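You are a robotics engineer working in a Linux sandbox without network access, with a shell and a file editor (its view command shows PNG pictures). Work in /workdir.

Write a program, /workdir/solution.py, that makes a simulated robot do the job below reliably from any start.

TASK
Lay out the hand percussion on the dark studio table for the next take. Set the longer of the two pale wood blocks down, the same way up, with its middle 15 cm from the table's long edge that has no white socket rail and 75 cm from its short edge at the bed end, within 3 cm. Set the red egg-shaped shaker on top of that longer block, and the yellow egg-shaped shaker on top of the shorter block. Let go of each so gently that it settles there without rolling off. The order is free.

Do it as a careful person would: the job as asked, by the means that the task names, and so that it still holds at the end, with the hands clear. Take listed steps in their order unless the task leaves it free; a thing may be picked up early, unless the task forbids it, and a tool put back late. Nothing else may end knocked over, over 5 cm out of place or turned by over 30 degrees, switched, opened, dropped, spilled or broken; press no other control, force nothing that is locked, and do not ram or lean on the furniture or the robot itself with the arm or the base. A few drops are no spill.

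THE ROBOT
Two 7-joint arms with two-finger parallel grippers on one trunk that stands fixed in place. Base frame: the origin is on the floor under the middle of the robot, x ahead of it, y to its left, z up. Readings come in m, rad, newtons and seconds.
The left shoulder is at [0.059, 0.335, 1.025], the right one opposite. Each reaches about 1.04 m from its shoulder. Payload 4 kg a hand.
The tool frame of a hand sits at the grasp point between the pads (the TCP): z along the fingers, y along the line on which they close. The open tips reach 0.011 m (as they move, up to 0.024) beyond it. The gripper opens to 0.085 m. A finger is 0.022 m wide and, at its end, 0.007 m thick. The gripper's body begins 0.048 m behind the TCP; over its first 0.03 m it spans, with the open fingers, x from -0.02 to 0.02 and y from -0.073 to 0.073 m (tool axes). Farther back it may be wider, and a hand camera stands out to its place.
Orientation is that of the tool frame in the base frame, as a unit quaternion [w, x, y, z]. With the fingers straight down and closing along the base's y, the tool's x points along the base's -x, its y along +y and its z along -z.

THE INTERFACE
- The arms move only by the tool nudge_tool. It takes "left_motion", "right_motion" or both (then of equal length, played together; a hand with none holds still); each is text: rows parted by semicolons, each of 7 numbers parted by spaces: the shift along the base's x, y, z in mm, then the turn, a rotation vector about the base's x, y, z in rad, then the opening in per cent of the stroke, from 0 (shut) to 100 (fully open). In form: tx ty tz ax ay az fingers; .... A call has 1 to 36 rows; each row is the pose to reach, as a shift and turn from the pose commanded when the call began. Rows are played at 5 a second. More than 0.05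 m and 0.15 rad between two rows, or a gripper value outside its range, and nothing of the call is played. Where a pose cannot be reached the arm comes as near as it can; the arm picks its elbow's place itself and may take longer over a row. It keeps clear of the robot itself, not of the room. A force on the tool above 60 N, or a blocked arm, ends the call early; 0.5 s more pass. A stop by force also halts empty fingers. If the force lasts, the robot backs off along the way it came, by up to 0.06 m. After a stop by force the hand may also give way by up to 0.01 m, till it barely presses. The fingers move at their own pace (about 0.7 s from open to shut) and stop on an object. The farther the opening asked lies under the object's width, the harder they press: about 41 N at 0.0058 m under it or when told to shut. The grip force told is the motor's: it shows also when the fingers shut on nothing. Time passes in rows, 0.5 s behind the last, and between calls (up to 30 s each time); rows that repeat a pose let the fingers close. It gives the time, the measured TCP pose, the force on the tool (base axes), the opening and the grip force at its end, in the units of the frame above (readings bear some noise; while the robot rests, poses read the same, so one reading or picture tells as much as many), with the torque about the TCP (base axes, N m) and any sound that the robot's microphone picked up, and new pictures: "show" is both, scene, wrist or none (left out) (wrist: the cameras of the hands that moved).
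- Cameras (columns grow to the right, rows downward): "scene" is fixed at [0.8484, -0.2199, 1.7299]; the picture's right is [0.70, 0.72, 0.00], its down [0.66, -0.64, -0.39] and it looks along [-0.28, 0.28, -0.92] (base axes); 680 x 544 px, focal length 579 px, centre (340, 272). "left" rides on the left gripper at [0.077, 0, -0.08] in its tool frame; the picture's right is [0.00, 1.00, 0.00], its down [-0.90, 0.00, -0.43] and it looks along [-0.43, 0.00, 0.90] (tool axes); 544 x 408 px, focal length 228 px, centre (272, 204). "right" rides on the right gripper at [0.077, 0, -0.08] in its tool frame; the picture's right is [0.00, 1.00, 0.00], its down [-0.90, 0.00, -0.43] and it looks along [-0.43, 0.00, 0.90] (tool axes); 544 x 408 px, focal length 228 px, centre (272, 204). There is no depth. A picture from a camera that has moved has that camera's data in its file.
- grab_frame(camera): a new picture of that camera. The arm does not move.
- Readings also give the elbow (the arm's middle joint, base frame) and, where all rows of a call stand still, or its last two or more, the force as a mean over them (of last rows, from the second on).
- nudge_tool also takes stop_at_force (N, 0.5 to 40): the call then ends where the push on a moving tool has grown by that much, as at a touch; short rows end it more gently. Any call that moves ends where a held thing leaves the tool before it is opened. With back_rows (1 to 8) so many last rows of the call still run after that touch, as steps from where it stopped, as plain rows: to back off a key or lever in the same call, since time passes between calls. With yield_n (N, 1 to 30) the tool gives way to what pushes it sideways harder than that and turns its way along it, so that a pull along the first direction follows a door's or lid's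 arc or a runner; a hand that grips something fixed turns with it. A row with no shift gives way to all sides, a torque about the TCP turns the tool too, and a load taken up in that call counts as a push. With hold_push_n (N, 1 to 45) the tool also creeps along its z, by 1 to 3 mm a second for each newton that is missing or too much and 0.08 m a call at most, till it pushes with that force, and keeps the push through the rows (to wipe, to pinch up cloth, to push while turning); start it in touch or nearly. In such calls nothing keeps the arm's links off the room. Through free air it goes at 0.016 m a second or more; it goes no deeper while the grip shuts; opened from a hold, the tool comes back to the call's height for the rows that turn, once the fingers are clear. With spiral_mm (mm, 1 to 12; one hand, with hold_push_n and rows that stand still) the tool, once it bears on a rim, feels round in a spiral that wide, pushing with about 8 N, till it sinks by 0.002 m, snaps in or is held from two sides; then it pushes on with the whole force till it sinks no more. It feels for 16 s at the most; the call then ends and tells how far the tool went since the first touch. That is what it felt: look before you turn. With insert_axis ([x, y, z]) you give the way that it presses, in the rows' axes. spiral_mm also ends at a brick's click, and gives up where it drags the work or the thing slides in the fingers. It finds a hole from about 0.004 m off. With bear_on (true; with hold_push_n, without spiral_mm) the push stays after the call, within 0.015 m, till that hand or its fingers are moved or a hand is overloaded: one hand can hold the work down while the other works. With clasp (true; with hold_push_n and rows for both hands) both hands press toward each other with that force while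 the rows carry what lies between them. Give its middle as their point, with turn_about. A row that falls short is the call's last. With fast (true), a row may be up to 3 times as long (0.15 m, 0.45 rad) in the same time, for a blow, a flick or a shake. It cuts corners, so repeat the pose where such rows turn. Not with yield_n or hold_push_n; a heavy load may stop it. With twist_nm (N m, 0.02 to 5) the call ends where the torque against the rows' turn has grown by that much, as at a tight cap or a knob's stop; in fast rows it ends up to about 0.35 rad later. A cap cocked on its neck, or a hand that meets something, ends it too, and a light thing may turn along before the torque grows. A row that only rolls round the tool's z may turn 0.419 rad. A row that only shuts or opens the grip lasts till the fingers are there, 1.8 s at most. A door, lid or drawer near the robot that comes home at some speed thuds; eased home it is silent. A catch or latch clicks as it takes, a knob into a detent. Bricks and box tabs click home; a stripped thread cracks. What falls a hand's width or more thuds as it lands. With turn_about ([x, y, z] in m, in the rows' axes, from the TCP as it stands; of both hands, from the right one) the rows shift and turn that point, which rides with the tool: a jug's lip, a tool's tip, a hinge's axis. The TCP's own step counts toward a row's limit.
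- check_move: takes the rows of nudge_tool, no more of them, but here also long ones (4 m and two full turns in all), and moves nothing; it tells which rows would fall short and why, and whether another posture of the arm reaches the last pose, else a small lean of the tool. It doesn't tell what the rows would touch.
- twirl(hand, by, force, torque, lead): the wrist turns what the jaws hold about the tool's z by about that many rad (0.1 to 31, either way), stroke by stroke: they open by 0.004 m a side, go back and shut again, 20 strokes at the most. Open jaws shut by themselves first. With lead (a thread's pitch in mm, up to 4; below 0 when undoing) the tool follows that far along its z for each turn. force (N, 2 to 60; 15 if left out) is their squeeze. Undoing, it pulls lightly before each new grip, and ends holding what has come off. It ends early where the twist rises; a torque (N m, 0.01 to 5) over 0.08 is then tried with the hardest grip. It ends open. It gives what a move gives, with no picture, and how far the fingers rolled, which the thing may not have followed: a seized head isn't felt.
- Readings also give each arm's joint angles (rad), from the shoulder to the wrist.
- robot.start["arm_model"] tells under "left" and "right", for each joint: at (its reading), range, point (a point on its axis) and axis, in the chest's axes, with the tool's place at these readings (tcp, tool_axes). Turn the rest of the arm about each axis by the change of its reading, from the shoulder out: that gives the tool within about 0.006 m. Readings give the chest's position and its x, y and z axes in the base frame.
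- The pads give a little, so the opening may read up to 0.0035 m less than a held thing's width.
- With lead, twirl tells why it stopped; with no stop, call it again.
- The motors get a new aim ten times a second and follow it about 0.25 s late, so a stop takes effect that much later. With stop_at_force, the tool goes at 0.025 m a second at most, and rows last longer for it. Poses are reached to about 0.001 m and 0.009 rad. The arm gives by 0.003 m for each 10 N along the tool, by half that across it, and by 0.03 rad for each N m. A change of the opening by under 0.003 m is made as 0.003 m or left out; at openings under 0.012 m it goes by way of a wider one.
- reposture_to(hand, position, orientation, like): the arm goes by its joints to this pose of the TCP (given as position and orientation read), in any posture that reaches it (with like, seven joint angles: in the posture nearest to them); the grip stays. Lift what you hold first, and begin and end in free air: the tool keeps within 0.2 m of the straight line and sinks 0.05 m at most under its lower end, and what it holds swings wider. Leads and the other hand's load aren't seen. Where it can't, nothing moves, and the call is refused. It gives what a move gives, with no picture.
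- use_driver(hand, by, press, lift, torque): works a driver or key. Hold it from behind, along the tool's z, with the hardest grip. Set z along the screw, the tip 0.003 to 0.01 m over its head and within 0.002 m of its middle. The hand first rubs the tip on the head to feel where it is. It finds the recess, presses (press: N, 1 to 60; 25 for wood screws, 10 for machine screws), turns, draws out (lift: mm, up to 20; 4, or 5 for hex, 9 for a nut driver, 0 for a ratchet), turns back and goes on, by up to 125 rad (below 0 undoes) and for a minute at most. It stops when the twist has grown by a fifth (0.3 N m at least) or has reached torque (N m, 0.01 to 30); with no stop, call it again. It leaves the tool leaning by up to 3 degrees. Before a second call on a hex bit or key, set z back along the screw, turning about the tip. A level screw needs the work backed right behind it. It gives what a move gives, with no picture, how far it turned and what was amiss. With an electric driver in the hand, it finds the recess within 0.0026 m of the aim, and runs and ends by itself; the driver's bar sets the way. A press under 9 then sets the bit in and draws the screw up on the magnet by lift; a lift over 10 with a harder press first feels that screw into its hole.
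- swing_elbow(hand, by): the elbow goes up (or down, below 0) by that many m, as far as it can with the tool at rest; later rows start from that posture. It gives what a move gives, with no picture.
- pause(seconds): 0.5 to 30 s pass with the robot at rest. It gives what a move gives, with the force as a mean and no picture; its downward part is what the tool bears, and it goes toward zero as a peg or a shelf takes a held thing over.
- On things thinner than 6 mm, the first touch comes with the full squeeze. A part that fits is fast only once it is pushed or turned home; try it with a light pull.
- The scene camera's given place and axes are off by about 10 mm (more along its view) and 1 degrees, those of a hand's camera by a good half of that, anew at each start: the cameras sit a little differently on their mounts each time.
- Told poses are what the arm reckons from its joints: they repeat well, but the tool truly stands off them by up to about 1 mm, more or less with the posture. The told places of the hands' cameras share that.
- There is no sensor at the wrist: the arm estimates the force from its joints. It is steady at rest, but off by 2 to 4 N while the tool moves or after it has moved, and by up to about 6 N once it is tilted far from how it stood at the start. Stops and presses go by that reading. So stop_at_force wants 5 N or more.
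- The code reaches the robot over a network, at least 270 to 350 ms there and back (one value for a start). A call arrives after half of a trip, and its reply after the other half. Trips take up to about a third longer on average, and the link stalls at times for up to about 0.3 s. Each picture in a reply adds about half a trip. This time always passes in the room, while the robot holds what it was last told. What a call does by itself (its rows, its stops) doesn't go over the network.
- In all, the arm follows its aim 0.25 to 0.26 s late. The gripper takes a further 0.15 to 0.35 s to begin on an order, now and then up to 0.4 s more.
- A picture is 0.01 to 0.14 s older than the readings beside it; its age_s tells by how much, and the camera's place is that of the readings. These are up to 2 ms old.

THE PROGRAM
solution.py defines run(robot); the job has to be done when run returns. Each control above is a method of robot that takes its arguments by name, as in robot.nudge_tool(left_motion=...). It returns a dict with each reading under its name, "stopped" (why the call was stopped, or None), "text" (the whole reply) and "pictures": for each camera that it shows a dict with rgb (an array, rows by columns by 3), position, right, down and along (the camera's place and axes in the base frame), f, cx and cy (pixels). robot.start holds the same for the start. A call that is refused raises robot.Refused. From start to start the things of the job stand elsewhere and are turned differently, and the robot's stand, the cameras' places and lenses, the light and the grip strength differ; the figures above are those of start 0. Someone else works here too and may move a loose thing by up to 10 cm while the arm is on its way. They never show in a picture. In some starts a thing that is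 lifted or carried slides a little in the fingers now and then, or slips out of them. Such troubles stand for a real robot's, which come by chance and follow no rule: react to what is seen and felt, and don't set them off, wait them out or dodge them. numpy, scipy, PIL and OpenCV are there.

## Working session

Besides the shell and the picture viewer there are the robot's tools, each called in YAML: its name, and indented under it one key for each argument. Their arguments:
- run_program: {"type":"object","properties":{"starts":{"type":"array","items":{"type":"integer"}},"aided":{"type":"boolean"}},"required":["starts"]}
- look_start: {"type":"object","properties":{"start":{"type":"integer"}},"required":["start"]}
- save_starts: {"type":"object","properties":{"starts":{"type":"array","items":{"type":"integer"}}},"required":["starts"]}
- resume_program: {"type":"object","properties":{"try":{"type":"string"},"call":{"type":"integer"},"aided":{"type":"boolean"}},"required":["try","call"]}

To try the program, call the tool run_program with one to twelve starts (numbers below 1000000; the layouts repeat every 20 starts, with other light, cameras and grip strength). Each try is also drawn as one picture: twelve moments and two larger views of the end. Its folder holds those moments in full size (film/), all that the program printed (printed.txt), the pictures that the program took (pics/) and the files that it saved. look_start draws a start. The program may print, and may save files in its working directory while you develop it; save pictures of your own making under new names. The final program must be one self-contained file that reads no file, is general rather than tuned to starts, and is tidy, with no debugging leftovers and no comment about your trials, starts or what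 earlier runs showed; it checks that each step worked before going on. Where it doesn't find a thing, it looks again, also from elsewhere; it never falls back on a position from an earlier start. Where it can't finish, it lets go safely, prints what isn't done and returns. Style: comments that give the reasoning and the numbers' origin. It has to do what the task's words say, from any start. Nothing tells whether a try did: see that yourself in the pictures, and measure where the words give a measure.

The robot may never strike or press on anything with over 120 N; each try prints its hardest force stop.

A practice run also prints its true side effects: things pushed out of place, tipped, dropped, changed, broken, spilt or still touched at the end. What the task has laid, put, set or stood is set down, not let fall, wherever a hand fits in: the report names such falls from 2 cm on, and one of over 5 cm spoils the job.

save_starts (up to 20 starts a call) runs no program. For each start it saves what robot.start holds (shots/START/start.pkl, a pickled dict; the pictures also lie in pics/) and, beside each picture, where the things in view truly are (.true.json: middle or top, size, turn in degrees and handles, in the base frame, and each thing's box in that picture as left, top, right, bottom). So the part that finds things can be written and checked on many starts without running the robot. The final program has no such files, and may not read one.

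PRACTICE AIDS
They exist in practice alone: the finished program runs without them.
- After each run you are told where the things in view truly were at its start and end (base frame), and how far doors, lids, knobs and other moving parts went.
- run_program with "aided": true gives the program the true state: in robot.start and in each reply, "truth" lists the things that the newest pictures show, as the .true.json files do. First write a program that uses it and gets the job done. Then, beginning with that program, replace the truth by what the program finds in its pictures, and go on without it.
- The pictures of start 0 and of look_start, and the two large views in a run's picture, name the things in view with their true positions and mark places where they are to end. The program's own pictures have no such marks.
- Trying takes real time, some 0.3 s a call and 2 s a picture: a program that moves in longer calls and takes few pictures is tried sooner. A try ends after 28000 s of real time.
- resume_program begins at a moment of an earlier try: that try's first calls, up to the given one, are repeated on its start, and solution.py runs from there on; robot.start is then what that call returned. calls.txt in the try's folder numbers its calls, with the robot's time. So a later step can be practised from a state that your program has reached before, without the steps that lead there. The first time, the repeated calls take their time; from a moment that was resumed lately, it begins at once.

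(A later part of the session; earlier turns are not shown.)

run_program:
  starts: [4,5,6,7,8,9,10,13,14,15,17,18]
  aided: true

```text
start 4: the program ran to its end; ended at 122 s after 46 calls; force stops 0; side effects: none; picture: runs/007_start4/film.png
truly, at the start (base frame, m): wood block middle [0.629, -0.284, 0.746], turned 20.0 degrees; studio table front top [0.68, 0.06, 0.725], turned 0.0 degrees; egg shaker middle [0.68, -0.134, 0.752], turned -138.0 degrees; egg shaker middle [0.782, 0.227, 0.752], turned 176.0 degrees; wood block middle [0.729, 0.338, 0.746], turned -82.0 degrees; egg shaker middle [0.62, 0.18, 0.752], turned 0.0 degrees
truly, at the end (base frame, m): wood block middle [0.701, 0.069, 0.746], turned 20.0 degrees; studio table front top [0.68, 0.06, 0.725], turned 0.0 degrees; egg shaker middle [0.701, 0.069, 0.795], turned -138.0 degrees; egg shaker middle [0.729, 0.338, 0.795], turned 176.0 degrees; wood block middle [0.729, 0.338, 0.746], turned -82.0 degrees; egg shaker middle [0.62, 0.18, 0.752], turned 0.0 degrees; rechargeable battery middle [0.847, -0.379, 0.735], turned -90.0 degrees; rechargeable battery middle [0.875, -0.379, 0.735], turned -90.0 degrees; red patch cable plug middle [0.879, 0.286, 0.729], turned -91.0 degrees; cassette middle [0.865, 0.44, 0.731], turned -86.0 degrees; parts tray middle [0.875, -0.41, 0.734], turned -90.0 degrees; nine volt battery middle [0.875, -0.445, 0.737], turned 0.0 degrees; purple instrument cable plug middle [0.891, -0.285, 0.731], turned -91.0 degrees; red patch cable plug middle [0.879, 0.234, 0.729], turned 90.0 degrees
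truly, parts that move: drum machine step four button slides from 0 (shut) to 3 (open) mm: -0 at the start, -0 to -0 on the way, -0 at the end; drum machine step three button slides from 0 (shut) to 3 (open) mm: -0 at the start, -0 to -0 on the way, -0 at the end; drum machine step five button slides from 0 (shut) to 3 (open) mm: -0 at the start, -0 to -0 on the way, -0 at the end; drum machine step one button slides from 0 (shut) to 3 (open) mm: -0 at the start, -0 to -0 on the way, -0 at the end; drum machine step two button slides from 0 (shut) to 3 (open) mm: -0 at the start, -0 to -0 on the way, -0 at the end; drum machine step six button slides from 0 (shut) to 3 (open) mm: -0 at the start, -0 to -0 on the way, -0 at the end; drum machine step seven button slides from 0 (shut) to 3 (open) mm: -0 at the start, -0 to -0 on the way, -0 at the end; drum machine step eight button slides from 0 (shut) to 3 (open) mm: -0 at the start, -0 to -0 on the way, -0 at the end

start 5: the program ran to its end; ended at 130 s after 51 calls; force stops 0; side effects: none; picture: runs/007_start5/film.png
truly, at the start (base frame, m): wood block middle [0.761, -0.389, 0.746], turned 20.0 degrees; studio table front top [0.78, 0.01, 0.725], turned 0.0 degrees; egg shaker middle [0.898, -0.141, 0.752], turned -70.0 degrees; egg shaker middle [0.671, 0.222, 0.752], turned 47.0 degrees; wood block middle [0.836, 0.224, 0.746], turned 70.0 degrees; egg shaker middle [0.72, 0.13, 0.752], turned 0.0 degrees
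truly, at the end (base frame, m): wood block middle [0.801, 0.019, 0.746], turned 20.0 degrees; studio table front top [0.78, 0.01, 0.725], turned 0.0 degrees; egg shaker middle [0.801, 0.018, 0.795], turned -63.0 degrees; egg shaker middle [0.837, 0.223, 0.795], turned 48.0 degrees; wood block middle [0.836, 0.224, 0.746], turned 70.0 degrees; egg shaker middle [0.72, 0.13, 0.752], turned 0.0 degrees
truly, parts that move: drum machine step four button slides from 0 (shut) to 3 (open) mm: -0 at the start, -0 to -0 on the way, -0 at the end; drum machine step five button slides from 0 (shut) to 3 (open) mm: -0 at the start, -0 to -0 on the way, -0 at the end; drum machine step six button slides from 0 (shut) to 3 (open) mm: -0 at the start, -0 to -0 on the way, -0 at the end; drum machine step seven button slides from 0 (shut) to 3 (open) mm: -0 at the start, -0 to -0 on the way, -0 at the end

start 6: the program ran to its end; ended at 128 s after 46 calls; force stops 0; side effects: none; picture: runs/007_start6/film.png
truly, at the start (base frame, m): wood block middle [0.696, -0.202, 0.746], turned 20.0 degrees; studio table front top [0.73, 0.06, 0.725], turned 0.0 degrees; egg shaker middle [0.814, -0.07, 0.752], turned 104.0 degrees; egg shaker middle [0.79, 0.281, 0.752], turned -79.0 degrees; wood block middle [0.643, 0.395, 0.746], turned 76.0 degrees; egg shaker middle [0.67, 0.18, 0.752], turned 0.0 degrees; rechargeable battery middle [0.897, -0.379, 0.735], turned -90.0 degrees
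truly, at the end (base frame, m): wood block middle [0.751, 0.07, 0.746], turned 20.0 degrees; studio table front top [0.73, 0.06, 0.725], turned 0.0 degrees; egg shaker middle [0.751, 0.07, 0.795], turned 104.0 degrees; egg shaker middle [0.643, 0.395, 0.795], turned -79.0 degrees; wood block middle [0.643, 0.395, 0.746], turned 76.0 degrees; egg shaker middle [0.67, 0.18, 0.752], turned 0.0 degrees
truly, parts that move: drum machine step four button slides from 0 (shut) to 3 (open) mm: -0 at the start, -0 to -0 on the way, -0 at the end; drum machine step five button slides from 0 (shut) to 3 (open) mm: -0 at the start, -0 to -0 on the way, -0 at the end; drum machine step six button slides from 0 (shut) to 3 (open) mm: -0 at the start, -0 to -0 on the way, -0 at the end; drum machine step two button slides from 0 (shut) to 3 (open) mm: -0 at the start, -0 to -0 on the way, -0 at the end; drum machine step three button slides from 0 (shut) to 3 (open) mm: -0 at the start, -0 to -0 on the way, -0 at the end; drum machine step seven button slides from 0 (shut) to 3 (open) mm: -0 at the start, -0 to -0 on the way, -0 at the end; drum machine step eight button slides from 0 (shut) to 3 (open) mm: -0 at the start, -0 to -0 on the way, -0 at the end; drum machine volume knob turns from 0 (shut) to 270 (open) degrees: 190 at the start, 190 to 190 on the way, 190 at the end

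start 7: the program ran to its end; ended at 129 s after 46 calls; force stops 0; side effects: none; picture: runs/007_start7/film.png
truly, at the start (base frame, m): wood block middle [0.717, -0.397, 0.746], turned 20.0 degrees; studio table front top [0.78, 0.01, 0.725], turned 0.0 degrees; egg shaker middle [0.743, -0.277, 0.752], turned 136.0 degrees; egg shaker middle [0.805, 0.202, 0.752], turned -179.0 degrees; wood block middle [0.715, 0.28, 0.746], turned 108.0 degrees; egg shaker middle [0.72, 0.13, 0.752], turned 0.0 degrees
truly, at the end (base frame, m): wood block middle [0.801, 0.021, 0.746], turned 20.0 degrees; studio table front top [0.78, 0.01, 0.725], turned 0.0 degrees; egg shaker middle [0.801, 0.021, 0.795], turned 136.0 degrees; egg shaker middle [0.716, 0.279, 0.795], turned -173.0 degrees; wood block middle [0.715, 0.28, 0.746], turned 107.0 degrees; egg shaker middle [0.72, 0.13, 0.752], turned 0.0 degrees
truly, parts that move: drum machine step six button slides from 0 (shut) to 3 (open) mm: -0 at the start, -0 to -0 on the way, -0 at the end; drum machine step seven button slides from 0 (shut) to 3 (open) mm: -0 at the start, -0 to -0 on the way, -0 at the end; drum machine step eight button slides from 0 (shut) to 3 (open) mm: -0 at the start, -0 to -0 on the way, -0 at the end; drum machine fill button slides from 0 (shut) to 3 (open) mm: -0 at the start, -0 to -0 on the way, -0 at the end

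start 8: the program ran to its end; ended at 129 s after 49 calls; force stops 0; side effects: none; picture: runs/007_start8/film.png
truly, at the start (base frame, m): wood block middle [0.722, -0.392, 0.746], turned 20.0 degrees; studio table front top [0.73, 0.01, 0.725], turned 0.0 degrees; egg shaker middle [0.744, -0.195, 0.752], turned 116.0 degrees; egg shaker middle [0.828, 0.21, 0.752], turned -107.0 degrees; wood block middle [0.696, 0.295, 0.746], turned 75.0 degrees; egg shaker middle [0.67, 0.13, 0.752], turned 0.0 degrees
truly, at the end (base frame, m): wood block middle [0.75, 0.02, 0.746], turned 20.0 degrees; studio table front top [0.73, 0.01, 0.725], turned 0.0 degrees; egg shaker middle [0.75, 0.018, 0.795], turned 118.0 degrees; egg shaker middle [0.696, 0.295, 0.795], turned -107.0 degrees; wood block middle [0.696, 0.295, 0.746], turned 75.0 degrees; egg shaker middle [0.67, 0.13, 0.752], turned 0.0 degrees
truly, parts that move: drum machine step eight button slides from 0 (shut) to 3 (open) mm: -0 at the start, -0 to -0 on the way, -0 at the end; drum machine step six button slides from 0 (shut) to 3 (open) mm: -0 at the start, -0 to -0 on the way, -0 at the end; drum machine step two button slides from 0 (shut) to 3 (open) mm: -0 at the start, -0 to -0 on the way, -0 at the end; drum machine step three button slides from 0 (shut) to 3 (open) mm: -0 at the start, -0 to -0 on the way, -0 at the end; drum machine step four button slides from 0 (shut) to 3 (open) mm: -0 at the start, -0 to -0 on the way, -0 at the end; drum machine step five button slides from 0 (shut) to 3 (open) mm: -0 at the start, -0 to -0 on the way, -0 at the end; drum machine step seven button slides from 0 (shut) to 3 (open) mm: -0 at the start, -0 to -0 on the way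, -0 at the end; drum machine fill button slides from 0 (shut) to 3 (open) mm: -0 at the start, -0 to -0 on the way, -0 at the end

start 9: the program ran to its end; ended at 119 s after 46 calls; force stops 0; side effects: none; picture: runs/007_start9/film.png
truly, at the start (base frame, m): wood block middle [0.701, -0.285, 0.746], turned 20.0 degrees; studio table front top [0.73, 0.01, 0.725], turned 0.0 degrees; egg shaker middle [0.815, -0.169, 0.752], turned 49.0 degrees; egg shaker middle [0.804, 0.407, 0.752], turned 16.0 degrees; wood block middle [0.685, 0.384, 0.746], turned -40.0 degrees; egg shaker middle [0.67, 0.13, 0.752], turned 0.0 degrees
truly, at the end (base frame, m): wood block middle [0.751, 0.02, 0.746], turned 20.0 degrees; studio table front top [0.73, 0.01, 0.725], turned 0.0 degrees; egg shaker middle [0.751, 0.02, 0.795], turned 48.0 degrees; egg shaker middle [0.685, 0.384, 0.795], turned 16.0 degrees; wood block middle [0.685, 0.384, 0.746], turned -40.0 degrees; egg shaker middle [0.67, 0.13, 0.752], turned 0.0 degrees
truly, parts that move: drum machine step one button slides from 0 (shut) to 3 (open) mm: -0 at the start, -0 to -0 on the way, -0 at the end; drum machine step two button slides from 0 (shut) to 3 (open) mm: -0 at the start, -0 to -0 on the way, -0 at the end; drum machine step three button slides from 0 (shut) to 3 (open) mm: -0 at the start, -0 to -0 on the way, -0 at the end; drum machine step four button slides from 0 (shut) to 3 (open) mm: -0 at the start, -0 to -0 on the way, -0 at the end; drum machine step five button slides from 0 (shut) to 3 (open) mm: -0 at the start, -0 to -0 on the way, -0 at the end; drum machine step six button slides from 0 (shut) to 3 (open) mm: -0 at the start, -0 to -0 on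 the way, -0 at the end; drum machine step seven button slides from 0 (shut) to 3 (open) mm: -0 at the start, -0 to -0 on the way, -0 at the end; drum machine step eight button slides from 0 (shut) to 3 (open) mm: -0 at the start, -0 to -0 on the way, -0 at the end

start 10: the program ran to its end; ended at 143 s after 46 calls; force stops 0; side effects: none; picture: runs/007_start10/film.png
truly, at the start (base frame, m): wood block middle [0.838, -0.22, 0.746], turned 20.0 degrees; studio table front top [0.78, -0.04, 0.725], turned 0.0 degrees; egg shaker middle [0.672, -0.208, 0.752], turned -28.0 degrees; egg shaker middle [0.825, 0.156, 0.752], turned 109.0 degrees; wood block middle [0.829, 0.484, 0.746], turned 91.0 degrees; egg shaker middle [0.72, 0.08, 0.752], turned 0.0 degrees
truly, at the end (base frame, m): wood block middle [0.799, -0.03, 0.746], turned 20.0 degrees; studio table front top [0.78, -0.04, 0.725], turned 0.0 degrees; egg shaker middle [0.799, -0.029, 0.795], turned -28.0 degrees; egg shaker middle [0.829, 0.484, 0.795], turned 103.0 degrees; wood block middle [0.829, 0.484, 0.746], turned 91.0 degrees; egg shaker middle [0.72, 0.08, 0.752], turned 0.0 degrees
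truly, parts that move: drum machine step eight button slides from 0 (shut) to 3 (open) mm: -0 at the start, -0 to -0 on the way, -0 at the end; drum machine step seven button slides from 0 (shut) to 3 (open) mm: -0 at the start, -0 to -0 on the way, -0 at the end; drum machine step six button slides from 0 (shut) to 3 (open) mm: -0 at the start, -0 to -0 on the way, -0 at the end; drum machine step one button slides from 0 (shut) to 3 (open) mm: -0 at the start, -0 to -0 on the way, -0 at the end; drum machine step two button slides from 0 (shut) to 3 (open) mm: -0 at the start, -0 to -0 on the way, -0 at the end; drum machine step three button slides from 0 (shut) to 3 (open) mm: -0 at the start, -0 to -0 on the way, -0 at the end; drum machine step four button slides from 0 (shut) to 3 (open) mm: -0 at the start, -0 to -0 on the way, -0 at the end; drum machine step five button slides from 0 (shut) to 3 (open) mm: -0 at the start, -0 to -0 on the way, -0 at the end

start 13: the program ran to its end; ended at 125 s after 46 calls; force stops 0; side effects: none; picture: runs/007_start13/film.png
truly, at the start (base frame, m): wood block middle [0.733, -0.065, 0.746], turned 20.0 degrees; studio table front top [0.78, 0.06, 0.725], turned 0.0 degrees; egg shaker middle [0.865, -0.148, 0.752], turned 146.0 degrees; egg shaker middle [0.669, 0.083, 0.752], turned -15.0 degrees; wood block middle [0.807, 0.456, 0.746], turned -108.0 degrees; egg shaker middle [0.72, 0.18, 0.752], turned 0.0 degrees
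truly, at the end (base frame, m): wood block middle [0.8, 0.07, 0.746], turned 20.0 degrees; studio table front top [0.78, 0.06, 0.725], turned 0.0 degrees; egg shaker middle [0.801, 0.071, 0.795], turned 157.0 degrees; egg shaker middle [0.808, 0.455, 0.795], turned -15.0 degrees; wood block middle [0.807, 0.456, 0.746], turned -108.0 degrees; egg shaker middle [0.72, 0.18, 0.752], turned 0.0 degrees
truly, parts that move: drum machine step four button slides from 0 (shut) to 3 (open) mm: -0 at the start, -0 to -0 on the way, -0 at the end; drum machine step five button slides from 0 (shut) to 3 (open) mm: -0 at the start, -0 to -0 on the way, -0 at the end; drum machine step six button slides from 0 (shut) to 3 (open) mm: -0 at the start, -0 to -0 on the way, -0 at the end; drum machine step seven button slides from 0 (shut) to 3 (open) mm: -0 at the start, -0 to -0 on the way, -0 at the end; drum machine step eight button slides from 0 (shut) to 3 (open) mm: -0 at the start, -0 to -0 on the way, -0 at the end; drum machine fill button slides from 0 (shut) to 3 (open) mm: -0 at the start, -0 to -0 on the way, -0 at the end; drum machine clear button slides from 0 (shut) to 3 (open) mm: -0 at the start, -0 to -0 on the way, -0 at the end; drum machine play button slides from 0 (shut) to 3 (open) mm: -0 at the start, -0 to -0 on the way, -0 at the end

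start 14: the program ran to its end; ended at 122 s after 46 calls; force stops 0; side effects: none; picture: runs/007_start14/film.png
truly, at the start (base frame, m): wood block middle [0.685, -0.372, 0.746], turned 20.0 degrees; studio table front top [0.68, 0.01, 0.725], turned 0.0 degrees; egg shaker middle [0.571, -0.199, 0.752], turned -41.0 degrees; egg shaker middle [0.698, 0.373, 0.752], turned 93.0 degrees; wood block middle [0.66, 0.235, 0.746], turned 32.0 degrees; egg shaker middle [0.62, 0.13, 0.752], turned 0.0 degrees; rechargeable battery middle [0.847, -0.429, 0.735], turned -90.0 degrees; rechargeable battery middle [0.875, -0.429, 0.735], turned -90.0 degrees; purple instrument cable plug middle [0.891, -0.335, 0.731], turned -91.0 degrees; purple instrument cable plug middle [0.891, -0.265, 0.731], turned 91.0 degrees; parts tray middle [0.875, -0.46, 0.734], turned -90.0 degrees; green patch cable plug middle [0.879, -0.187, 0.729], turned -91.0 degrees; nine volt battery middle [0.875, -0.495, 0.737], turned 0.0 degrees; alkaline battery middle [0.903, -0.429, 0.735], turned -90.0 degrees
truly, at the end (base frame, m): wood block middle [0.7, 0.02, 0.746], turned 19.0 degrees; studio table front top [0.68, 0.01, 0.725], turned 0.0 degrees; egg shaker middle [0.7, 0.021, 0.795], turned -41.0 degrees; egg shaker middle [0.66, 0.236, 0.795], turned 93.0 degrees; wood block middle [0.66, 0.235, 0.746], turned 32.0 degrees; egg shaker middle [0.62, 0.13, 0.752], turned 0.0 degrees; rechargeable battery middle [0.847, -0.429, 0.735], turned -90.0 degrees; cassette middle [0.865, 0.39, 0.731], turned -86.0 degrees; rechargeable battery middle [0.875, -0.429, 0.735], turned -90.0 degrees; purple instrument cable plug middle [0.891, -0.335, 0.731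], turned -91.0 degrees; drum machine step eight button middle [0.873, 0.512, 0.768], slid to -0.0 (shut 0.0, open 0.003); red patch cable plug middle [0.879, 0.236, 0.729], turned -91.0 degrees
truly, parts that move: drum machine step eight button slides from 0 (shut) to 3 (open) mm: -0 at the start, -0 to -0 on the way, -0 at the end; drum machine step two button slides from 0 (shut) to 3 (open) mm: -0 at the start, -0 to -0 on the way, -0 at the end; drum machine step one button slides from 0 (shut) to 3 (open) mm: -0 at the start, -0 to -0 on the way, -0 at the end; drum machine step three button slides from 0 (shut) to 3 (open) mm: -0 at the start, -0 to -0 on the way, -0 at the end; drum machine step four button slides from 0 (shut) to 3 (open) mm: -0 at the start, -0 to -0 on the way, -0 at the end; drum machine step five button slides from 0 (shut) to 3 (open) mm: -0 at the start, -0 to -0 on the way, -0 at the end; drum machine step six button slides from 0 (shut) to 3 (open) mm: -0 at the start, -0 to -0 on the way, -0 at the end; drum machine voice knob turns from 65 (shut) to 205 (open) degrees: 65 at the start, 65 to 65 on the way, 65 at the end

start 15: the program ran to its end; ended at 128 s after 49 calls; force stops 0; side effects: none; picture: runs/007_start15/film.png
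truly, at the start (base frame, m): wood block middle [0.778, -0.235, 0.746], turned 20.0 degrees; studio table front top [0.78, 0.01, 0.725], turned 0.0 degrees; egg shaker middle [0.898, -0.133, 0.752], turned 164.0 degrees; egg shaker middle [0.785, 0.198, 0.752], turned -103.0 degrees; wood block middle [0.688, 0.454, 0.746], turned -117.0 degrees; egg shaker middle [0.72, 0.13, 0.752], turned 0.0 degrees
truly, at the end (base frame, m): wood block middle [0.801, 0.02, 0.746], turned 19.0 degrees; studio table front top [0.78, 0.01, 0.725], turned 0.0 degrees; egg shaker middle [0.801, 0.019, 0.795], turned 165.0 degrees; egg shaker middle [0.689, 0.454, 0.795], turned -103.0 degrees; wood block middle [0.688, 0.454, 0.746], turned -117.0 degrees; egg shaker middle [0.72, 0.13, 0.752], turned 0.0 degrees
truly, parts that move: drum machine step eight button slides from 0 (shut) to 3 (open) mm: -0 at the start, -0 to -0 on the way, -0 at the end; drum machine step five button slides from 0 (shut) to 3 (open) mm: -0 at the start, -0 to -0 on the way, -0 at the end; drum machine step six button slides from 0 (shut) to 3 (open) mm: -0 at the start, -0 to -0 on the way, -0 at the end; drum machine step seven button slides from 0 (shut) to 3 (open) mm: -0 at the start, -0 to -0 on the way, -0 at the end

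start 17: the program ran to its end; ended at 124 s after 46 calls; force stops 0; side effects: none; picture: runs/007_start17/film.png
truly, at the start (base frame, m): wood block middle [0.685, -0.492, 0.746], turned 20.0 degrees; studio table front top [0.73, 0.01, 0.725], turned 0.0 degrees; egg shaker middle [0.713, -0.11, 0.752], turned 12.0 degrees; egg shaker middle [0.62, 0.042, 0.752], turned -90.0 degrees; wood block middle [0.76, 0.205, 0.746], turned -82.0 degrees; egg shaker middle [0.67, 0.13, 0.752], turned 0.0 degrees
truly, at the end (base frame, m): wood block middle [0.751, 0.02, 0.746], turned 20.0 degrees; studio table front top [0.73, 0.01, 0.725], turned 0.0 degrees; egg shaker middle [0.751, 0.019, 0.795], turned 12.0 degrees; egg shaker middle [0.76, 0.206, 0.795], turned -91.0 degrees; wood block middle [0.76, 0.205, 0.746], turned -82.0 degrees; egg shaker middle [0.67, 0.13, 0.752], turned 0.0 degrees
truly, parts that move: drum machine step eight button slides from 0 (shut) to 3 (open) mm: -0 at the start, -0 to -0 on the way, -0 at the end; drum machine step two button slides from 0 (shut) to 3 (open) mm: -0 at the start, -0 to -0 on the way, -0 at the end; drum machine step one button slides from 0 (shut) to 3 (open) mm: -0 at the start, -0 to -0 on the way, -0 at the end; drum machine step three button slides from 0 (shut) to 3 (open) mm: -0 at the start, -0 to -0 on the way, -0 at the end; drum machine step four button slides from 0 (shut) to 3 (open) mm: -0 at the start, -0 to -0 on the way, -0 at the end; drum machine step five button slides from 0 (shut) to 3 (open) mm: -0 at the start, -0 to -0 on the way, -0 at the end; drum machine step six button slides from 0 (shut) to 3 (open) mm: -0 at the start, -0 to -0 on the way, -0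 at the end; drum machine voice knob turns from 65 (shut) to 205 (open) degrees: 65 at the start, 65 to 65 on the way, 65 at the end

start 18: the program ran to its end; ended at 130 s after 51 calls; force stops 0; side effects: none; picture: runs/007_start18/film.png
truly, at the start (base frame, m): wood block middle [0.769, -0.469, 0.746], turned 20.0 degrees; studio table front top [0.78, -0.04, 0.725], turned 0.0 degrees; egg shaker middle [0.77, -0.293, 0.752], turned 119.0 degrees; egg shaker middle [0.816, 0.173, 0.752], turned 7.0 degrees; wood block middle [0.79, 0.25, 0.746], turned 0.0 degrees; egg shaker middle [0.72, 0.08, 0.752], turned 0.0 degrees
truly, at the end (base frame, m): wood block middle [0.8, -0.031, 0.746], turned 20.0 degrees; studio table front top [0.78, -0.04, 0.725], turned 0.0 degrees; egg shaker middle [0.8, -0.031, 0.795], turned 117.0 degrees; egg shaker middle [0.791, 0.25, 0.795], turned 6.0 degrees; wood block middle [0.79, 0.25, 0.746], turned 0.0 degrees; egg shaker middle [0.72, 0.08, 0.752], turned 0.0 degrees
truly, parts that move: drum machine step eight button slides from 0 (shut) to 3 (open) mm: -0 at the start, -0 to -0 on the way, -0 at the end; drum machine step three button slides from 0 (shut) to 3 (open) mm: -0 at the start, -0 to -0 on the way, -0 at the end; drum machine step four button slides from 0 (shut) to 3 (open) mm: -0 at the start, -0 to -0 on the way, -0 at the end; drum machine step five button slides from 0 (shut) to 3 (open) mm: -0 at the start, -0 to -0 on the way, -0 at the end; drum machine fill button slides from 0 (shut) to 3 (open) mm: -0 at the start, -0 to -0 on the way, -0 at the end; practice pad power button slides from 0 (shut) to 3 (open) mm: -0 at the start, -0 to -0 on the way,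 -0 at the end
```

```bash
cd /workdir; for d in runs/006_* runs/007_*; do echo "== $d"; grep -E '!!|PLAN|stopped|held|thud' $d/printed.txt | grep -v '^touch' | awk '/held/{printf "%s ", $0; next}{print "\n"$0}' | sed -e 's/  */ /g' -e 's/ held / | /g' -e 's/offset //g' -e 's/yaw [-0-9.]* //g' | grep -v '^$' | cut -c1-220; done > /tmp/o.txt; grep -E '==|!!|stopped|thud' /tmp/o.txt
```

```text
== runs/006_start1
== runs/006_start2
 !! MOVED long [ 0.737 -0.196 0.746] [ 0.785 -0.226 0.746] 20.0 0
 !! MOVED long [ 0.785 -0.226 0.746] [ 0.792 -0.23 0.746] 20.0 0
== runs/006_start3
 !! MOVED long [ 0.762 -0.239 0.746] [ 0.817 -0.222 0.746] 20.0 0
 !! MOVED long [ 0.817 -0.222 0.746] [ 0.838 -0.215 0.746] 20.0 0
== runs/007_start10
== runs/007_start13
== runs/007_start14
== runs/007_start15
 !! MOVED long [ 0.778 -0.235 0.746] [ 0.782 -0.287 0.746] 22.0 0
== runs/007_start17
== runs/007_start18
 !! MOVED long [ 0.769 -0.469 0.746] [ 0.74 -0.521 0.747] 20.0 0
 !! MOVED long [ 0.74 -0.521 0.747] [ 0.728 -0.542 0.746] 20.0 0
== runs/007_start4
== runs/007_start5
 !! MOVED long [ 0.761 -0.389 0.746] [ 0.759 -0.333 0.746] 17.0 0
 !! MOVED long [ 0.759 -0.333 0.746] [ 0.759 -0.326 0.746] 17.0 0
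== runs/007_start6
== runs/007_start7
== runs/007_start8
 !! MOVED long [ 0.722 -0.392 0.746] [ 0.711 -0.462 0.746] 22.0 0
== runs/007_start9
```

```bash
cd /workdir; grep -B4 -A6 'MOVED' runs/006_start3/printed.txt | cut -c1-140 | head -24; echo; grep -E '==|held|PLAN' /tmp/o.txt | head -0; for d in runs/006_* runs/007_*; do echo "== $d $(grep held $d/printed.txt | awk '{ $1=""; $3=""; print }' | sed -e 's/yaw [-0-9.]* //' -e 's/tilt/t/' | tr -s ' ' | awk 'NR%4==1||NR%4==3' | tr '\n' ' ')"; done | cut -c1-260; cat runs/00[67]_*/printed.txt | grep -E '^grip' | awk '{print $(NF-1),$NF}' | tr '\n' ';'
```

```text
PLAN long right 0.085 [ 0.762 -0.239  0.753  0.349  0.436] [0.8   0.02  0.754 0.349 0.436] 0.0146 0.015
park     left 60.7 [5.50e-01 3.35e-01 1.02e+00 1.00e-03 4.41e-01] F [0.3, -1.1, 0.1] op 0.0688 0.1  
hover long right 64.0 [ 0.761 -0.24   0.885  0.349  0.441] F [-0.9, -0.3, -1.9] op 0.0851 0.1  
near long right 65.8 [ 0.762 -0.24   0.82   0.347  0.433] F [0.0, -0.6, -0.1] op 0.0851 0.1  
  !! MOVED long [ 0.762 -0.239  0.746] [ 0.817 -0.222  0.746] 20.0 0
up       right 67.3 [ 0.762 -0.239  0.886  0.348  0.43 ] F [-1.1, -1.4, -0.2] op 0.0851 0.0  
hover long right 68.9 [ 0.817 -0.222  0.884  0.349  0.438] F [-1.0, -0.4, -1.1] op 0.0851 0.1  
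  !! MOVED long [ 0.817 -0.222  0.746] [ 0.838 -0.215  0.746] 20.0 0
up       right 70.2 [ 0.817 -0.222  0.885  0.349  0.439] F [-1.3, -0.7, -0.7] op 0.0851 0.1  
hover long right 71.5 [ 0.838 -0.215  0.885  0.349  0.439] F [-0.5, -1.7, -1.4] op 0.0851 0.0  
near long right 73.4 [ 0.838 -0.215  0.82   0.349  0.433] F [-1.9, -1.5, -0.5] op 0.0851 0.0  
at long  right 77.5 [ 0.839 -0.215  0.753  0.349  0.441] F [-1.2, -0.3, -0.7] op 0.0851 0.1  
grip     right 79.9 [ 0.838 -0.215  0.753  0.348  0.438] F [-2.6, -0.7, -2.3] op 0.0599 37.8  
lift long right 82.1 [ 0.838 -0.215  0.829  0.348  0.438] F [-0.8, -1.7, -4.1] op 0.0599 38.4  

== runs/006_start1  yellow [-0.2 0.6 -5.3] t 1  yellow [-0.2 -0.2 -5.3] t 1  long [ 0.2 0.2 -6.1] t 0  long [ 0.1 0.3 -6. ] t 0  red [ 0.6 0.2 -5.3] t 0  red [ 0.3 -0.2 -5.2] t 0 
== runs/006_start2  yellow [ 0.5 0.6 -5.9] t 0  yellow [-0.2 0.9 -5.7] t 0  long [ 0.1 0. -6.9] t 0  long [-0.5 0. -6.5] t 0  red [ 0.1 0.2 -4.9] t 0  red [-0.4 -0.4 -5.3] t 0 
== runs/006_start3  yellow [-0.3 1.5 -5.9] t 0  yellow [-0.3 1.5 -5.8] t 0  long [ 0. 0.8 -6.6] t 0  long [ 0.1 -0.6 -10.9] t 2  red [ 0. 0.3 -5.2] t 0  red [-0.1 -0.3 -4.7] t 0 
== runs/007_start10  yellow [ 0.4 -0.5 -4.3] t 0  yellow [ 0. -0.8 -6. ] t 4  long [ 0.8 0.1 -7. ] t 0  long [ -0.1 -0.3 -10.9] t 1  red [-0.3 0.5 -5. ] t 0  red [-0.2 0. -4.9] t 0 
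== runs/007_start13  yellow [ 0.4 0. -5.6] t 0  yellow [-0.6 -0.3 -5.1] t 1  long [-0.4 -1.1 -6.5] t 0  long [ 0.1 -0.8 -6.1] t 0  red [-0.2 -0.8 -5.6] t 0  red [ 0.2 -0.3 -4.9] t 0 
== runs/007_start14  yellow [-0.4 -0.1 -5. ] t 1  yellow [ 0. -0.2 -5.9] t 1  long [ 1.1 -0.5 -6.4] t 0  long [ 1.4 -0.7 -6. ] t 0  red [-0.4 -1. -5.5] t 0  red [-0.4 -1.4 -4.9] t 0 
== runs/007_start15  yellow [-1. -0.1 -5.4] t 1  yellow [-0.4 -0.3 -5.5] t 0  long [ 1. -0.7 -6.8] t 0  long [ 1.8 -1.1 -7.2] t 0  red [ 0.1 -1.1 -5.4] t 0  red [ 0.2 -1.7 -5.4] t 0 
== runs/007_start17  yellow [-0.1 0.2 -5.6] t 1  yellow [-0.6 -0.3 -5.6] t 1  long [ 0. 1. -6.5] t 0  long [-0.4 0. -6.8] t 0  red [ 0.8 0.5 -4.9] t 0  red [ 0.4 0.5 -5.1] t 0 
== runs/007_start18  yellow [ 0.2 0. -4.4] t 0  yellow [-0.3 0. -5.1] t 0  long [-1.2 0.6 -6.2] t 0  long [-1.7 0.3 -7. ] t 0  red [ 0.2 1.6 -5.8] t 0  red [ 0.7 1.7 -5.9] t 0 
== runs/007_start4  yellow [-0.2 0.1 -5.9] t 1  yellow [ 0.5 0.1 -5.6] t 0  long [-0.3 -0.3 -6.9] t 0  long [-0.7 0.1 -6.7] t 0  red [-0.7 -0.4 -5.6] t 1  red [-0.2 -0.6 -6.1] t 0 
== runs/007_start5  yellow [ 0.3 -0.6 -5.5] t 0  yellow [ 0.2 0.1 -5.3] t 0  long [-0.7 0. -6.7] t 1  long [-0.7 -0.2 -6.7] t 0  red [ 0.1 0.2 -4.8] t 0  red [-0.5 0. -5.4] t 1 
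== runs/007_start6  yellow [ 0.2 0.6 -4.6] t 0  yellow [ 0.7 -0.1 -4.9] t 0  long [-0.2 -0.5 -6.6] t 0  long [ 0.1 -1.1 -6.3] t 0  red [ 0. -0.3 -6. ] t 0  red [ 0.1 0. -5.3] t 0 
== runs/007_start7  yellow [ 1.1 0.8 -4.3] t 1  yellow [ 0.5 0.9 -5.1] t 1  long [ 0.3 0.5 -7.3] t 1  long [ 0.4 0. -7. ] t 1  red [-0.9 0.3 -4.9] t 0  red [-0.1 -0.4 -4.7] t 0 
== runs/007_start8  yellow [ 0.4 -0.1 -6.1] t 1  yellow [ 0.3 0.2 -5.1] t 0  long [ 1.1 -1.3 -6.2] t 0  long [ 1.5 -0.4 -7.1] t 1  red [ 0.7 -0.9 -5.5] t 1  red [ 0.8 -1.1 -5.1] t 1 
== runs/007_start9  yellow [ 0. -0.2 -4.3] t 0  yellow [ 0.5 0.2 -4.4] t 0  long [ 0.3 -0.3 -5.4] t 0  long [ 0.5 0.1 -5.8] t 0  red [-1.4 -0.5 -6.1] t 0  red [-0.9 0.1 -6. ] t 0 
0.0416 16.8;0.0602 15.9;0.0413 16.0;0.0416 17.5;0.0601 19.1;0.0396 17.1;0.0396 17.8;0.0599 37.8;0.0414 22.2;0.0401 4.9;0.0598 21.4;0.0415 19.9;0.0415 16.7;0.06 17.2;0.0415 16.8;0.0416 23.9;0.0601 40.5;0.0416 23.3;0.0408 19.9;0.0598 21.3;0.0391 18.2;0.0399 17.8;0.0598 36.7;0.0413 18.2;0.0403 18.8;0.0602 36.4;0.0397 18.8;0.0412 18.0;0.06 29.7;0.0384 20.9;0.0409 16.7;0.0599 25.1;0.0409 16.8;0.0407 19.2;0.0601 20.8;0.0416 18.3;0.0408 16.8;0.06 16.8;0.0415 16.3;0.0416 21.1;0.06 36.2;0.04 16.6;0.0416 20.2;0.06 33.8;0.0416 20.5;
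```

```bash
cd /workdir; cat > dev/data.py <<'E'
import pickle,glob,cv2,numpy as np,os
def load(d):
    L=pickle.load(open(d+'/log.pkl','rb'))
    for t,r in L:
        for p in r['pictures'].values():
            if 'rgb' not in p: p['rgb']=cv2.imdecode(p['png'],1)
    return L
def sheet(ims,cols,w,path='/tmp/a.png',labels=None):
    h=int(w*ims[0].shape[0]/ims[0].shape[1]); rows=-(-len(ims)//cols)
    S=np.zeros((rows*h,cols*w,3),'uint8')
    for k,im in enumerate(ims):
        if im.ndim==2: im=np.dstack([im]*3)
        a=cv2.resize(im,(w,h),interpolation=cv2.INTER_AREA if w<im.shape[1] else cv2.INTER_CUBIC)
        if labels: cv2.putText(a,str(labels[k]),(3,12),0,0.42,(0,255,0),1,cv2.LINE_AA)
        S[k//cols*h:k//cols*h+h,k%cols*w:k%cols*w+w]=a
    cv2.imwrite(path,S[...,::-1])
AID=sorted(glob.glob('/workdir/runs/00[67]_*'))
E
cd dev; python3 -c "
from data import *
ims=[];lab=[]
for d in AID:
    L=load(d)
    ims.append([r for t,r in L if t=='corner'][0]['pictures']['left']['rgb']);lab.append(d[-7:])
    ims.append(L[0][1]['pictures']['right']['rgb']);lab.append(d[-7:])
sheet(ims,6,272,labels=lab)
"
```

```text
(no output)
```

View /tmp/a.png

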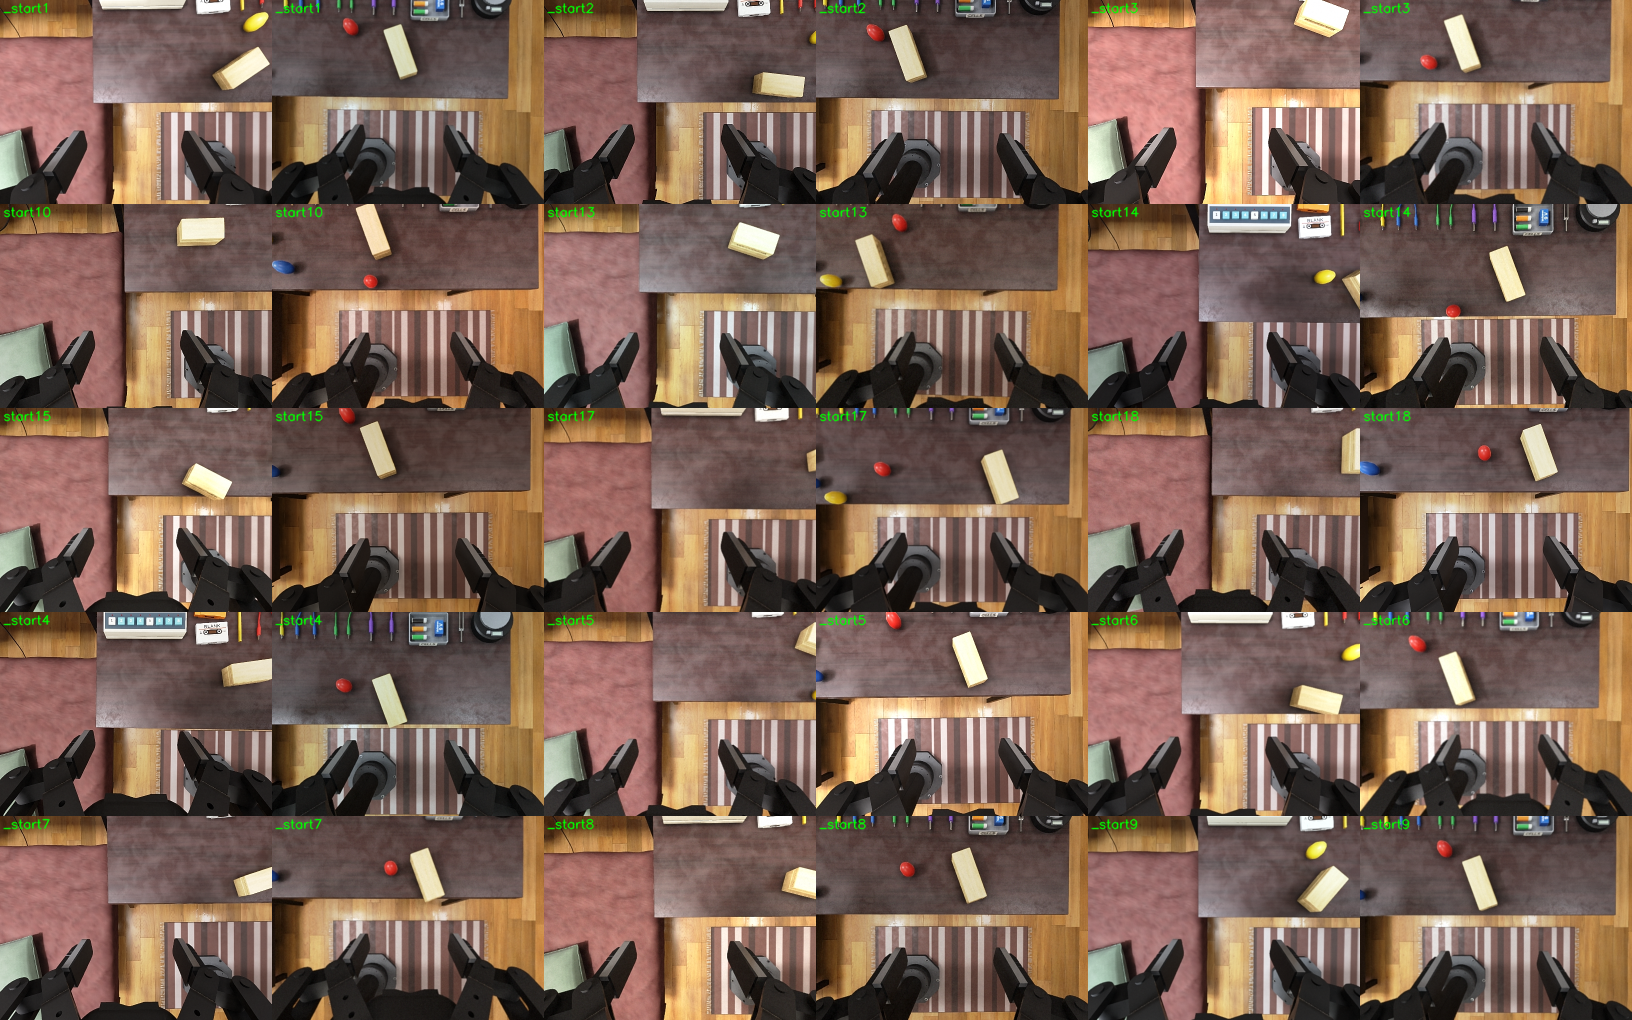

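```bash
cd /workdir/dev; cat > vis.py <<'E'
import itertools, math
from dataclasses import dataclass, replace
import cv2, numpy as np
from scipy.optimize import least_squares
from scipy.spatial.transform import Rotation

class View:
    def __init__(s,picture,mount=np.zeros(6)):
        s.rgb=picture['rgb']; s.f=picture['f']; s.c=np.array([picture['cx'],picture['cy']])-OFF
        told=np.column_stack([picture[k] for k in('right','down','along')])
        s.origin=picture['position']+told@mount[:3]; s.axes=told@Rotation.from_rotvec(mount[3:]).as_matrix()
    def project(s,P):
        v=(P-s.origin)@s.axes
        return s.c+s.f*v[...,:2]/np.maximum(v[...,2:],1e-3)
    def rays(s,px):
        v=np.concatenate([(px-s.c)/s.f,np.ones_like(px[...,:1])],-1)@s.axes.T
        return v/np.linalg.norm(v,axis=-1,keepdims=True)
OFF=0.5
def calibrate(pictures,verbose=False):
    sift=cv2.SIFT_create(nfeatures=900,contrastThreshold=0.02,enable_precise_upscale=True)
    feats=[sift.detectAndCompute(cv2.cvtColor(p['rgb'],cv2.COLOR_RGB2GRAY),None) for p in pictures]
    pairs=[]
    for i,j in itertools.combinations(range(len(pictures)),2):
        (ka,da),(kb,db)=feats[i],feats[j]
        good=[m for m,n in cv2.BFMatcher().knnMatch(da,db,k=2) if m.distance<0.8*n.distance]
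        a=np.array([ka[m.queryIdx].pt for m in good]); b=np.array([kb[m.trainIdx].pt for m in good])
        keep=np.linalg.norm(a-b,axis=1)>6
        pairs.append((i,j,a[keep],b[keep]))
    def misses(mount):
        V=[View(p,mount) for p in pictures]; out=[]
        for i,j,a,b in pairs:
            base=V[j].origin-V[i].origin; ra,rb=V[i].rays(a),V[j].rays(b)
            na,nb=np.cross(base,ra),np.cross(base,rb)
            out.append(V[i].f*np.sum(na*rb,1)/np.sqrt(np.sum(na**2+nb**2,1)))
        return np.concatenate(out)
    sig=np.array([.006]*3+[.012]*3); mount=np.zeros(6)
    for gate in (12,4,1.5):
        keep=abs(misses(mount))<gate
        r=least_squares(lambda m:np.concatenate([misses(m)[keep],0.5*m/sig]),mount,loss='soft_l1',f_scale=gate/5,x_scale=sig); mount=r.x
    e=misses(mount)
    if verbose: print(len(e),(abs(e)<1).sum(),'rms %.2f'%e[abs(e)<1].std(),end=' ')
    return mount
E
cat > t_cal.py <<'E'
from data import *; from vis import *; import time
np.set_printoptions(precision=1,suppress=True,linewidth=200)
M={}
for d in AID:
    L=load(d)
    for h in('left','right'):
        P=[r['pictures'][h] for t,r in L if t in('survey','calib')]
        t0=time.time();m=calibrate(P,True);t1=time.time()-t0
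        P2=[r['pictures'][h] for t,r in L if h in r['pictures'] and t.split()[0] in('hover','away','corner','final','carry')]
        m2=calibrate(P2,True)
        print(d[-7:],h[0],m*1000,(m2-m)*1000,'%.1fs'%t1); M[d,h]=m
pickle.dump(M,open('mounts.pkl','wb'))
E
python3 t_cal.py
```

```text
952 315 rms 0.37 1251 297 rms 0.29 _start1 l [ 2.4  1.2 14.4  4.8 -4.2  4. ] [ -0.4  -2.7 -16.2  -5.1   3.9  -4.7] 0.6s
892 268 rms 0.38 2395 1136 rms 0.23 _start1 r [ 2.3 -1.2 -2.1  0.9  4.9 -8.7] [-1.1  0.4  3.1 -1.9  5.7 -2.8] 0.6s
489 165 rms 0.54 650 160 rms 0.28 _start2 l [-3.8 -2.   2.1 -0.6 18.4 -2.9] [  5.8   5.7  -2.3   7.4 -12.7   2.6] 0.5s
627 200 rms 0.40 2266 1032 rms 0.26 _start2 r [ 2.7 -4.1  4.9  0.6 -0.1 -8.3] [-12.6   6.2  20.8   1.6   0.9   1. ] 0.6s
636 323 rms 0.32 737 251 rms 0.36 _start3 l [ 0.5  0.1 11.2 -1.5  6.4 -9.8] [  5.6  -8.1 -10.1  -0.4  -6.2   1.4] 0.5s
1122 451 rms 0.41 2923 1028 rms 0.35 _start3 r [ 4.3  0.4  5.  -8.5 12.8  1.9] [ -6.8   6.7 -27.7  -1.5  -1.7  -4.9] 0.6s
588 215 rms 0.42 715 175 rms 0.27 start10 l [-4.9  0.8  2.4 -1.1  3.7  3.7] [ 3.1 -3.9 -2.7 -4.  -4.3  2.9] 0.4s
1062 299 rms 0.39 2106 769 rms 0.28 start10 r [-2.1  0.6 -4.6 18.5  0.1  5.1] [ 1.3 -1.7  4.7 -2.4 -4.  -0.4] 0.7s
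1072 293 rms 0.39 1044 154 rms 0.34 start13 l [ 1.1 -2.8 -1.5 -3.4 -4.3 -7.4] [-1.3 -0.8  4.7 -1.4  1.1 -0.6] 0.7s
1059 419 rms 0.40 1725 496 rms 0.29 start13 r [  4.2   1.   -4.4   9.3 -23.1  -8.9] [-8.2 -1.2  0.9 -2.8 11.9 -3.5] 0.7s
951 393 rms 0.28 1363 495 rms 0.28 start14 l [-1.3 -1.7 -2.8  2.8 -5.2 -4.9] [-1.5 -1.4  2.1 -4.2  3.3 -3.1] 0.7s
777 223 rms 0.45 1384 534 rms 0.30 start14 r [ 3.3 -4.4  7.7 -7.5 -5.3  5.7] [-2.8 -0.7 -7.6 -5.7  6.1  0.8] 0.6s
731 249 rms 0.38 942 198 rms 0.31 start15 l [-0.4  4.3  1.4  5.3 16.3 -5. ] [-3.2  1.1 -1.6  2.1  1.3 -0.6] 0.6s
624 257 rms 0.40 2313 1188 rms 0.29 start15 r [ -4.4  -4.    7.   -0.1 -10.5   1.3] [ 0.3 -0.2 -2.7 -1.  -1.3  4.8] 0.5s
883 291 rms 0.38 1075 177 rms 0.32 start17 l [ 1.5 -0.1  5.3 -5.8  4.6 -7.7] [ 3.4  1.6 -4.4  1.4 -1.1  9.6] 0.9s
851 268 rms 0.40 1566 517 rms 0.31 start17 r [ 0.6 -3.  -4.5 -6.2  5.   4. ] [ 3.   1.9 33.7  3.3 -6.9 -2.3] 0.6s
996 272 rms 0.41 1510 265 rms 0.37 start18 l [ -5.1  -0.5  -0.7  -7.9  16.5 -19. ] [ 3.2  0.5 -2.2  0.4 -3.4  9.9] 0.7s
681 315 rms 0.41 2952 1427 rms 0.21 start18 r [ 0.1 -2.3 -1.2 -1.3 -1.6  5.8] [-4.4 -0.3  0.4 -0.8  0.5 -2.3] 0.7s
620 280 rms 0.38 835 337 rms 0.27 _start4 l [ -3.1   0.7  -1.1  -7.2   5.4 -26.9] [  3.7   6.3   1.6  11.6 -10.3  13.7] 0.6s
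862 308 rms 0.36 1664 631 rms 0.30 _start4 r [ 4.1 -0.4  3.5 10.1  7.6 -0.1] [ 12.1  -0.9   9.5  -0.7 -13.3  12.6] 0.8s
1059 272 rms 0.39 1247 195 rms 0.32 _start5 l [  0.   -2.6  -2.7   2.8   4.7 -11.2] [ 6.3 -0.7  0.9 -0.4 -9.   3.4] 0.9s
719 317 rms 0.35 2881 1346 rms 0.24 _start5 r [-2.3 -0.4 -0.5  3.2 -3.7  9.5] [-3.2  1.3  0.1  0.3  3.2 -2.1] 0.6s
809 264 rms 0.37 1271 292 rms 0.27 _start6 l [-0.5 -0.1  1.3 -0.3  5.5 -1.4] [-0.5  2.7 -0.9  2.4 -1.3  1.4] 0.6s
876 288 rms 0.36 1644 580 rms 0.31 _start6 r [-2.7  0.6 -5.9 -5.3 -2.7  3.2] [ 13.7 -25.4  70.7  -3.1   4.9  -2.7] 0.7s
499 194 rms 0.37 552 153 rms 0.31 _start7 l [ 3.3  2.3 -3.1 -0.9  0.2  7.4] [-1.5  2.4  2.3 -6.4 -7.6 -3. ] 0.8s
1078 375 rms 0.33 1691 482 rms 0.37 _start7 r [-2.3  8.4 -3.6  4.9  4.6  1.9] [-2.5  0.9  5.3 -2.9 11.2  4.6] 0.7s
847 243 rms 0.46 1193 210 rms 0.32 _start8 l [-3.3 -0.1  7.2 -7.2 -3.1 -2.5] [ 3.6  2.3 -7.8  1.7 -5.6  3.1] 0.9s
841 244 rms 0.36 2148 850 rms 0.28 _start8 r [ 0.3 -4.5  3.6 -1.8 10.8 -4.8] [-0.6  1.2 -0.7  1.9 -1.9  3. ] 0.8s
843 294 rms 0.38 1255 277 rms 0.32 _start9 l [-3.2  1.5  2.5 -3.8 -4.1 -6.3] [-0.9  1.  -2.3 -0.7  1.3  0.7] 0.9s
934 304 rms 0.45 2238 1263 rms 0.21 _start9 r [ 2.6 -1.5  0.7  8.8 -5.8 -5.9] [-0.9 -6.5 11.3 -8.1 -0.7  6.9] 0.6s
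```

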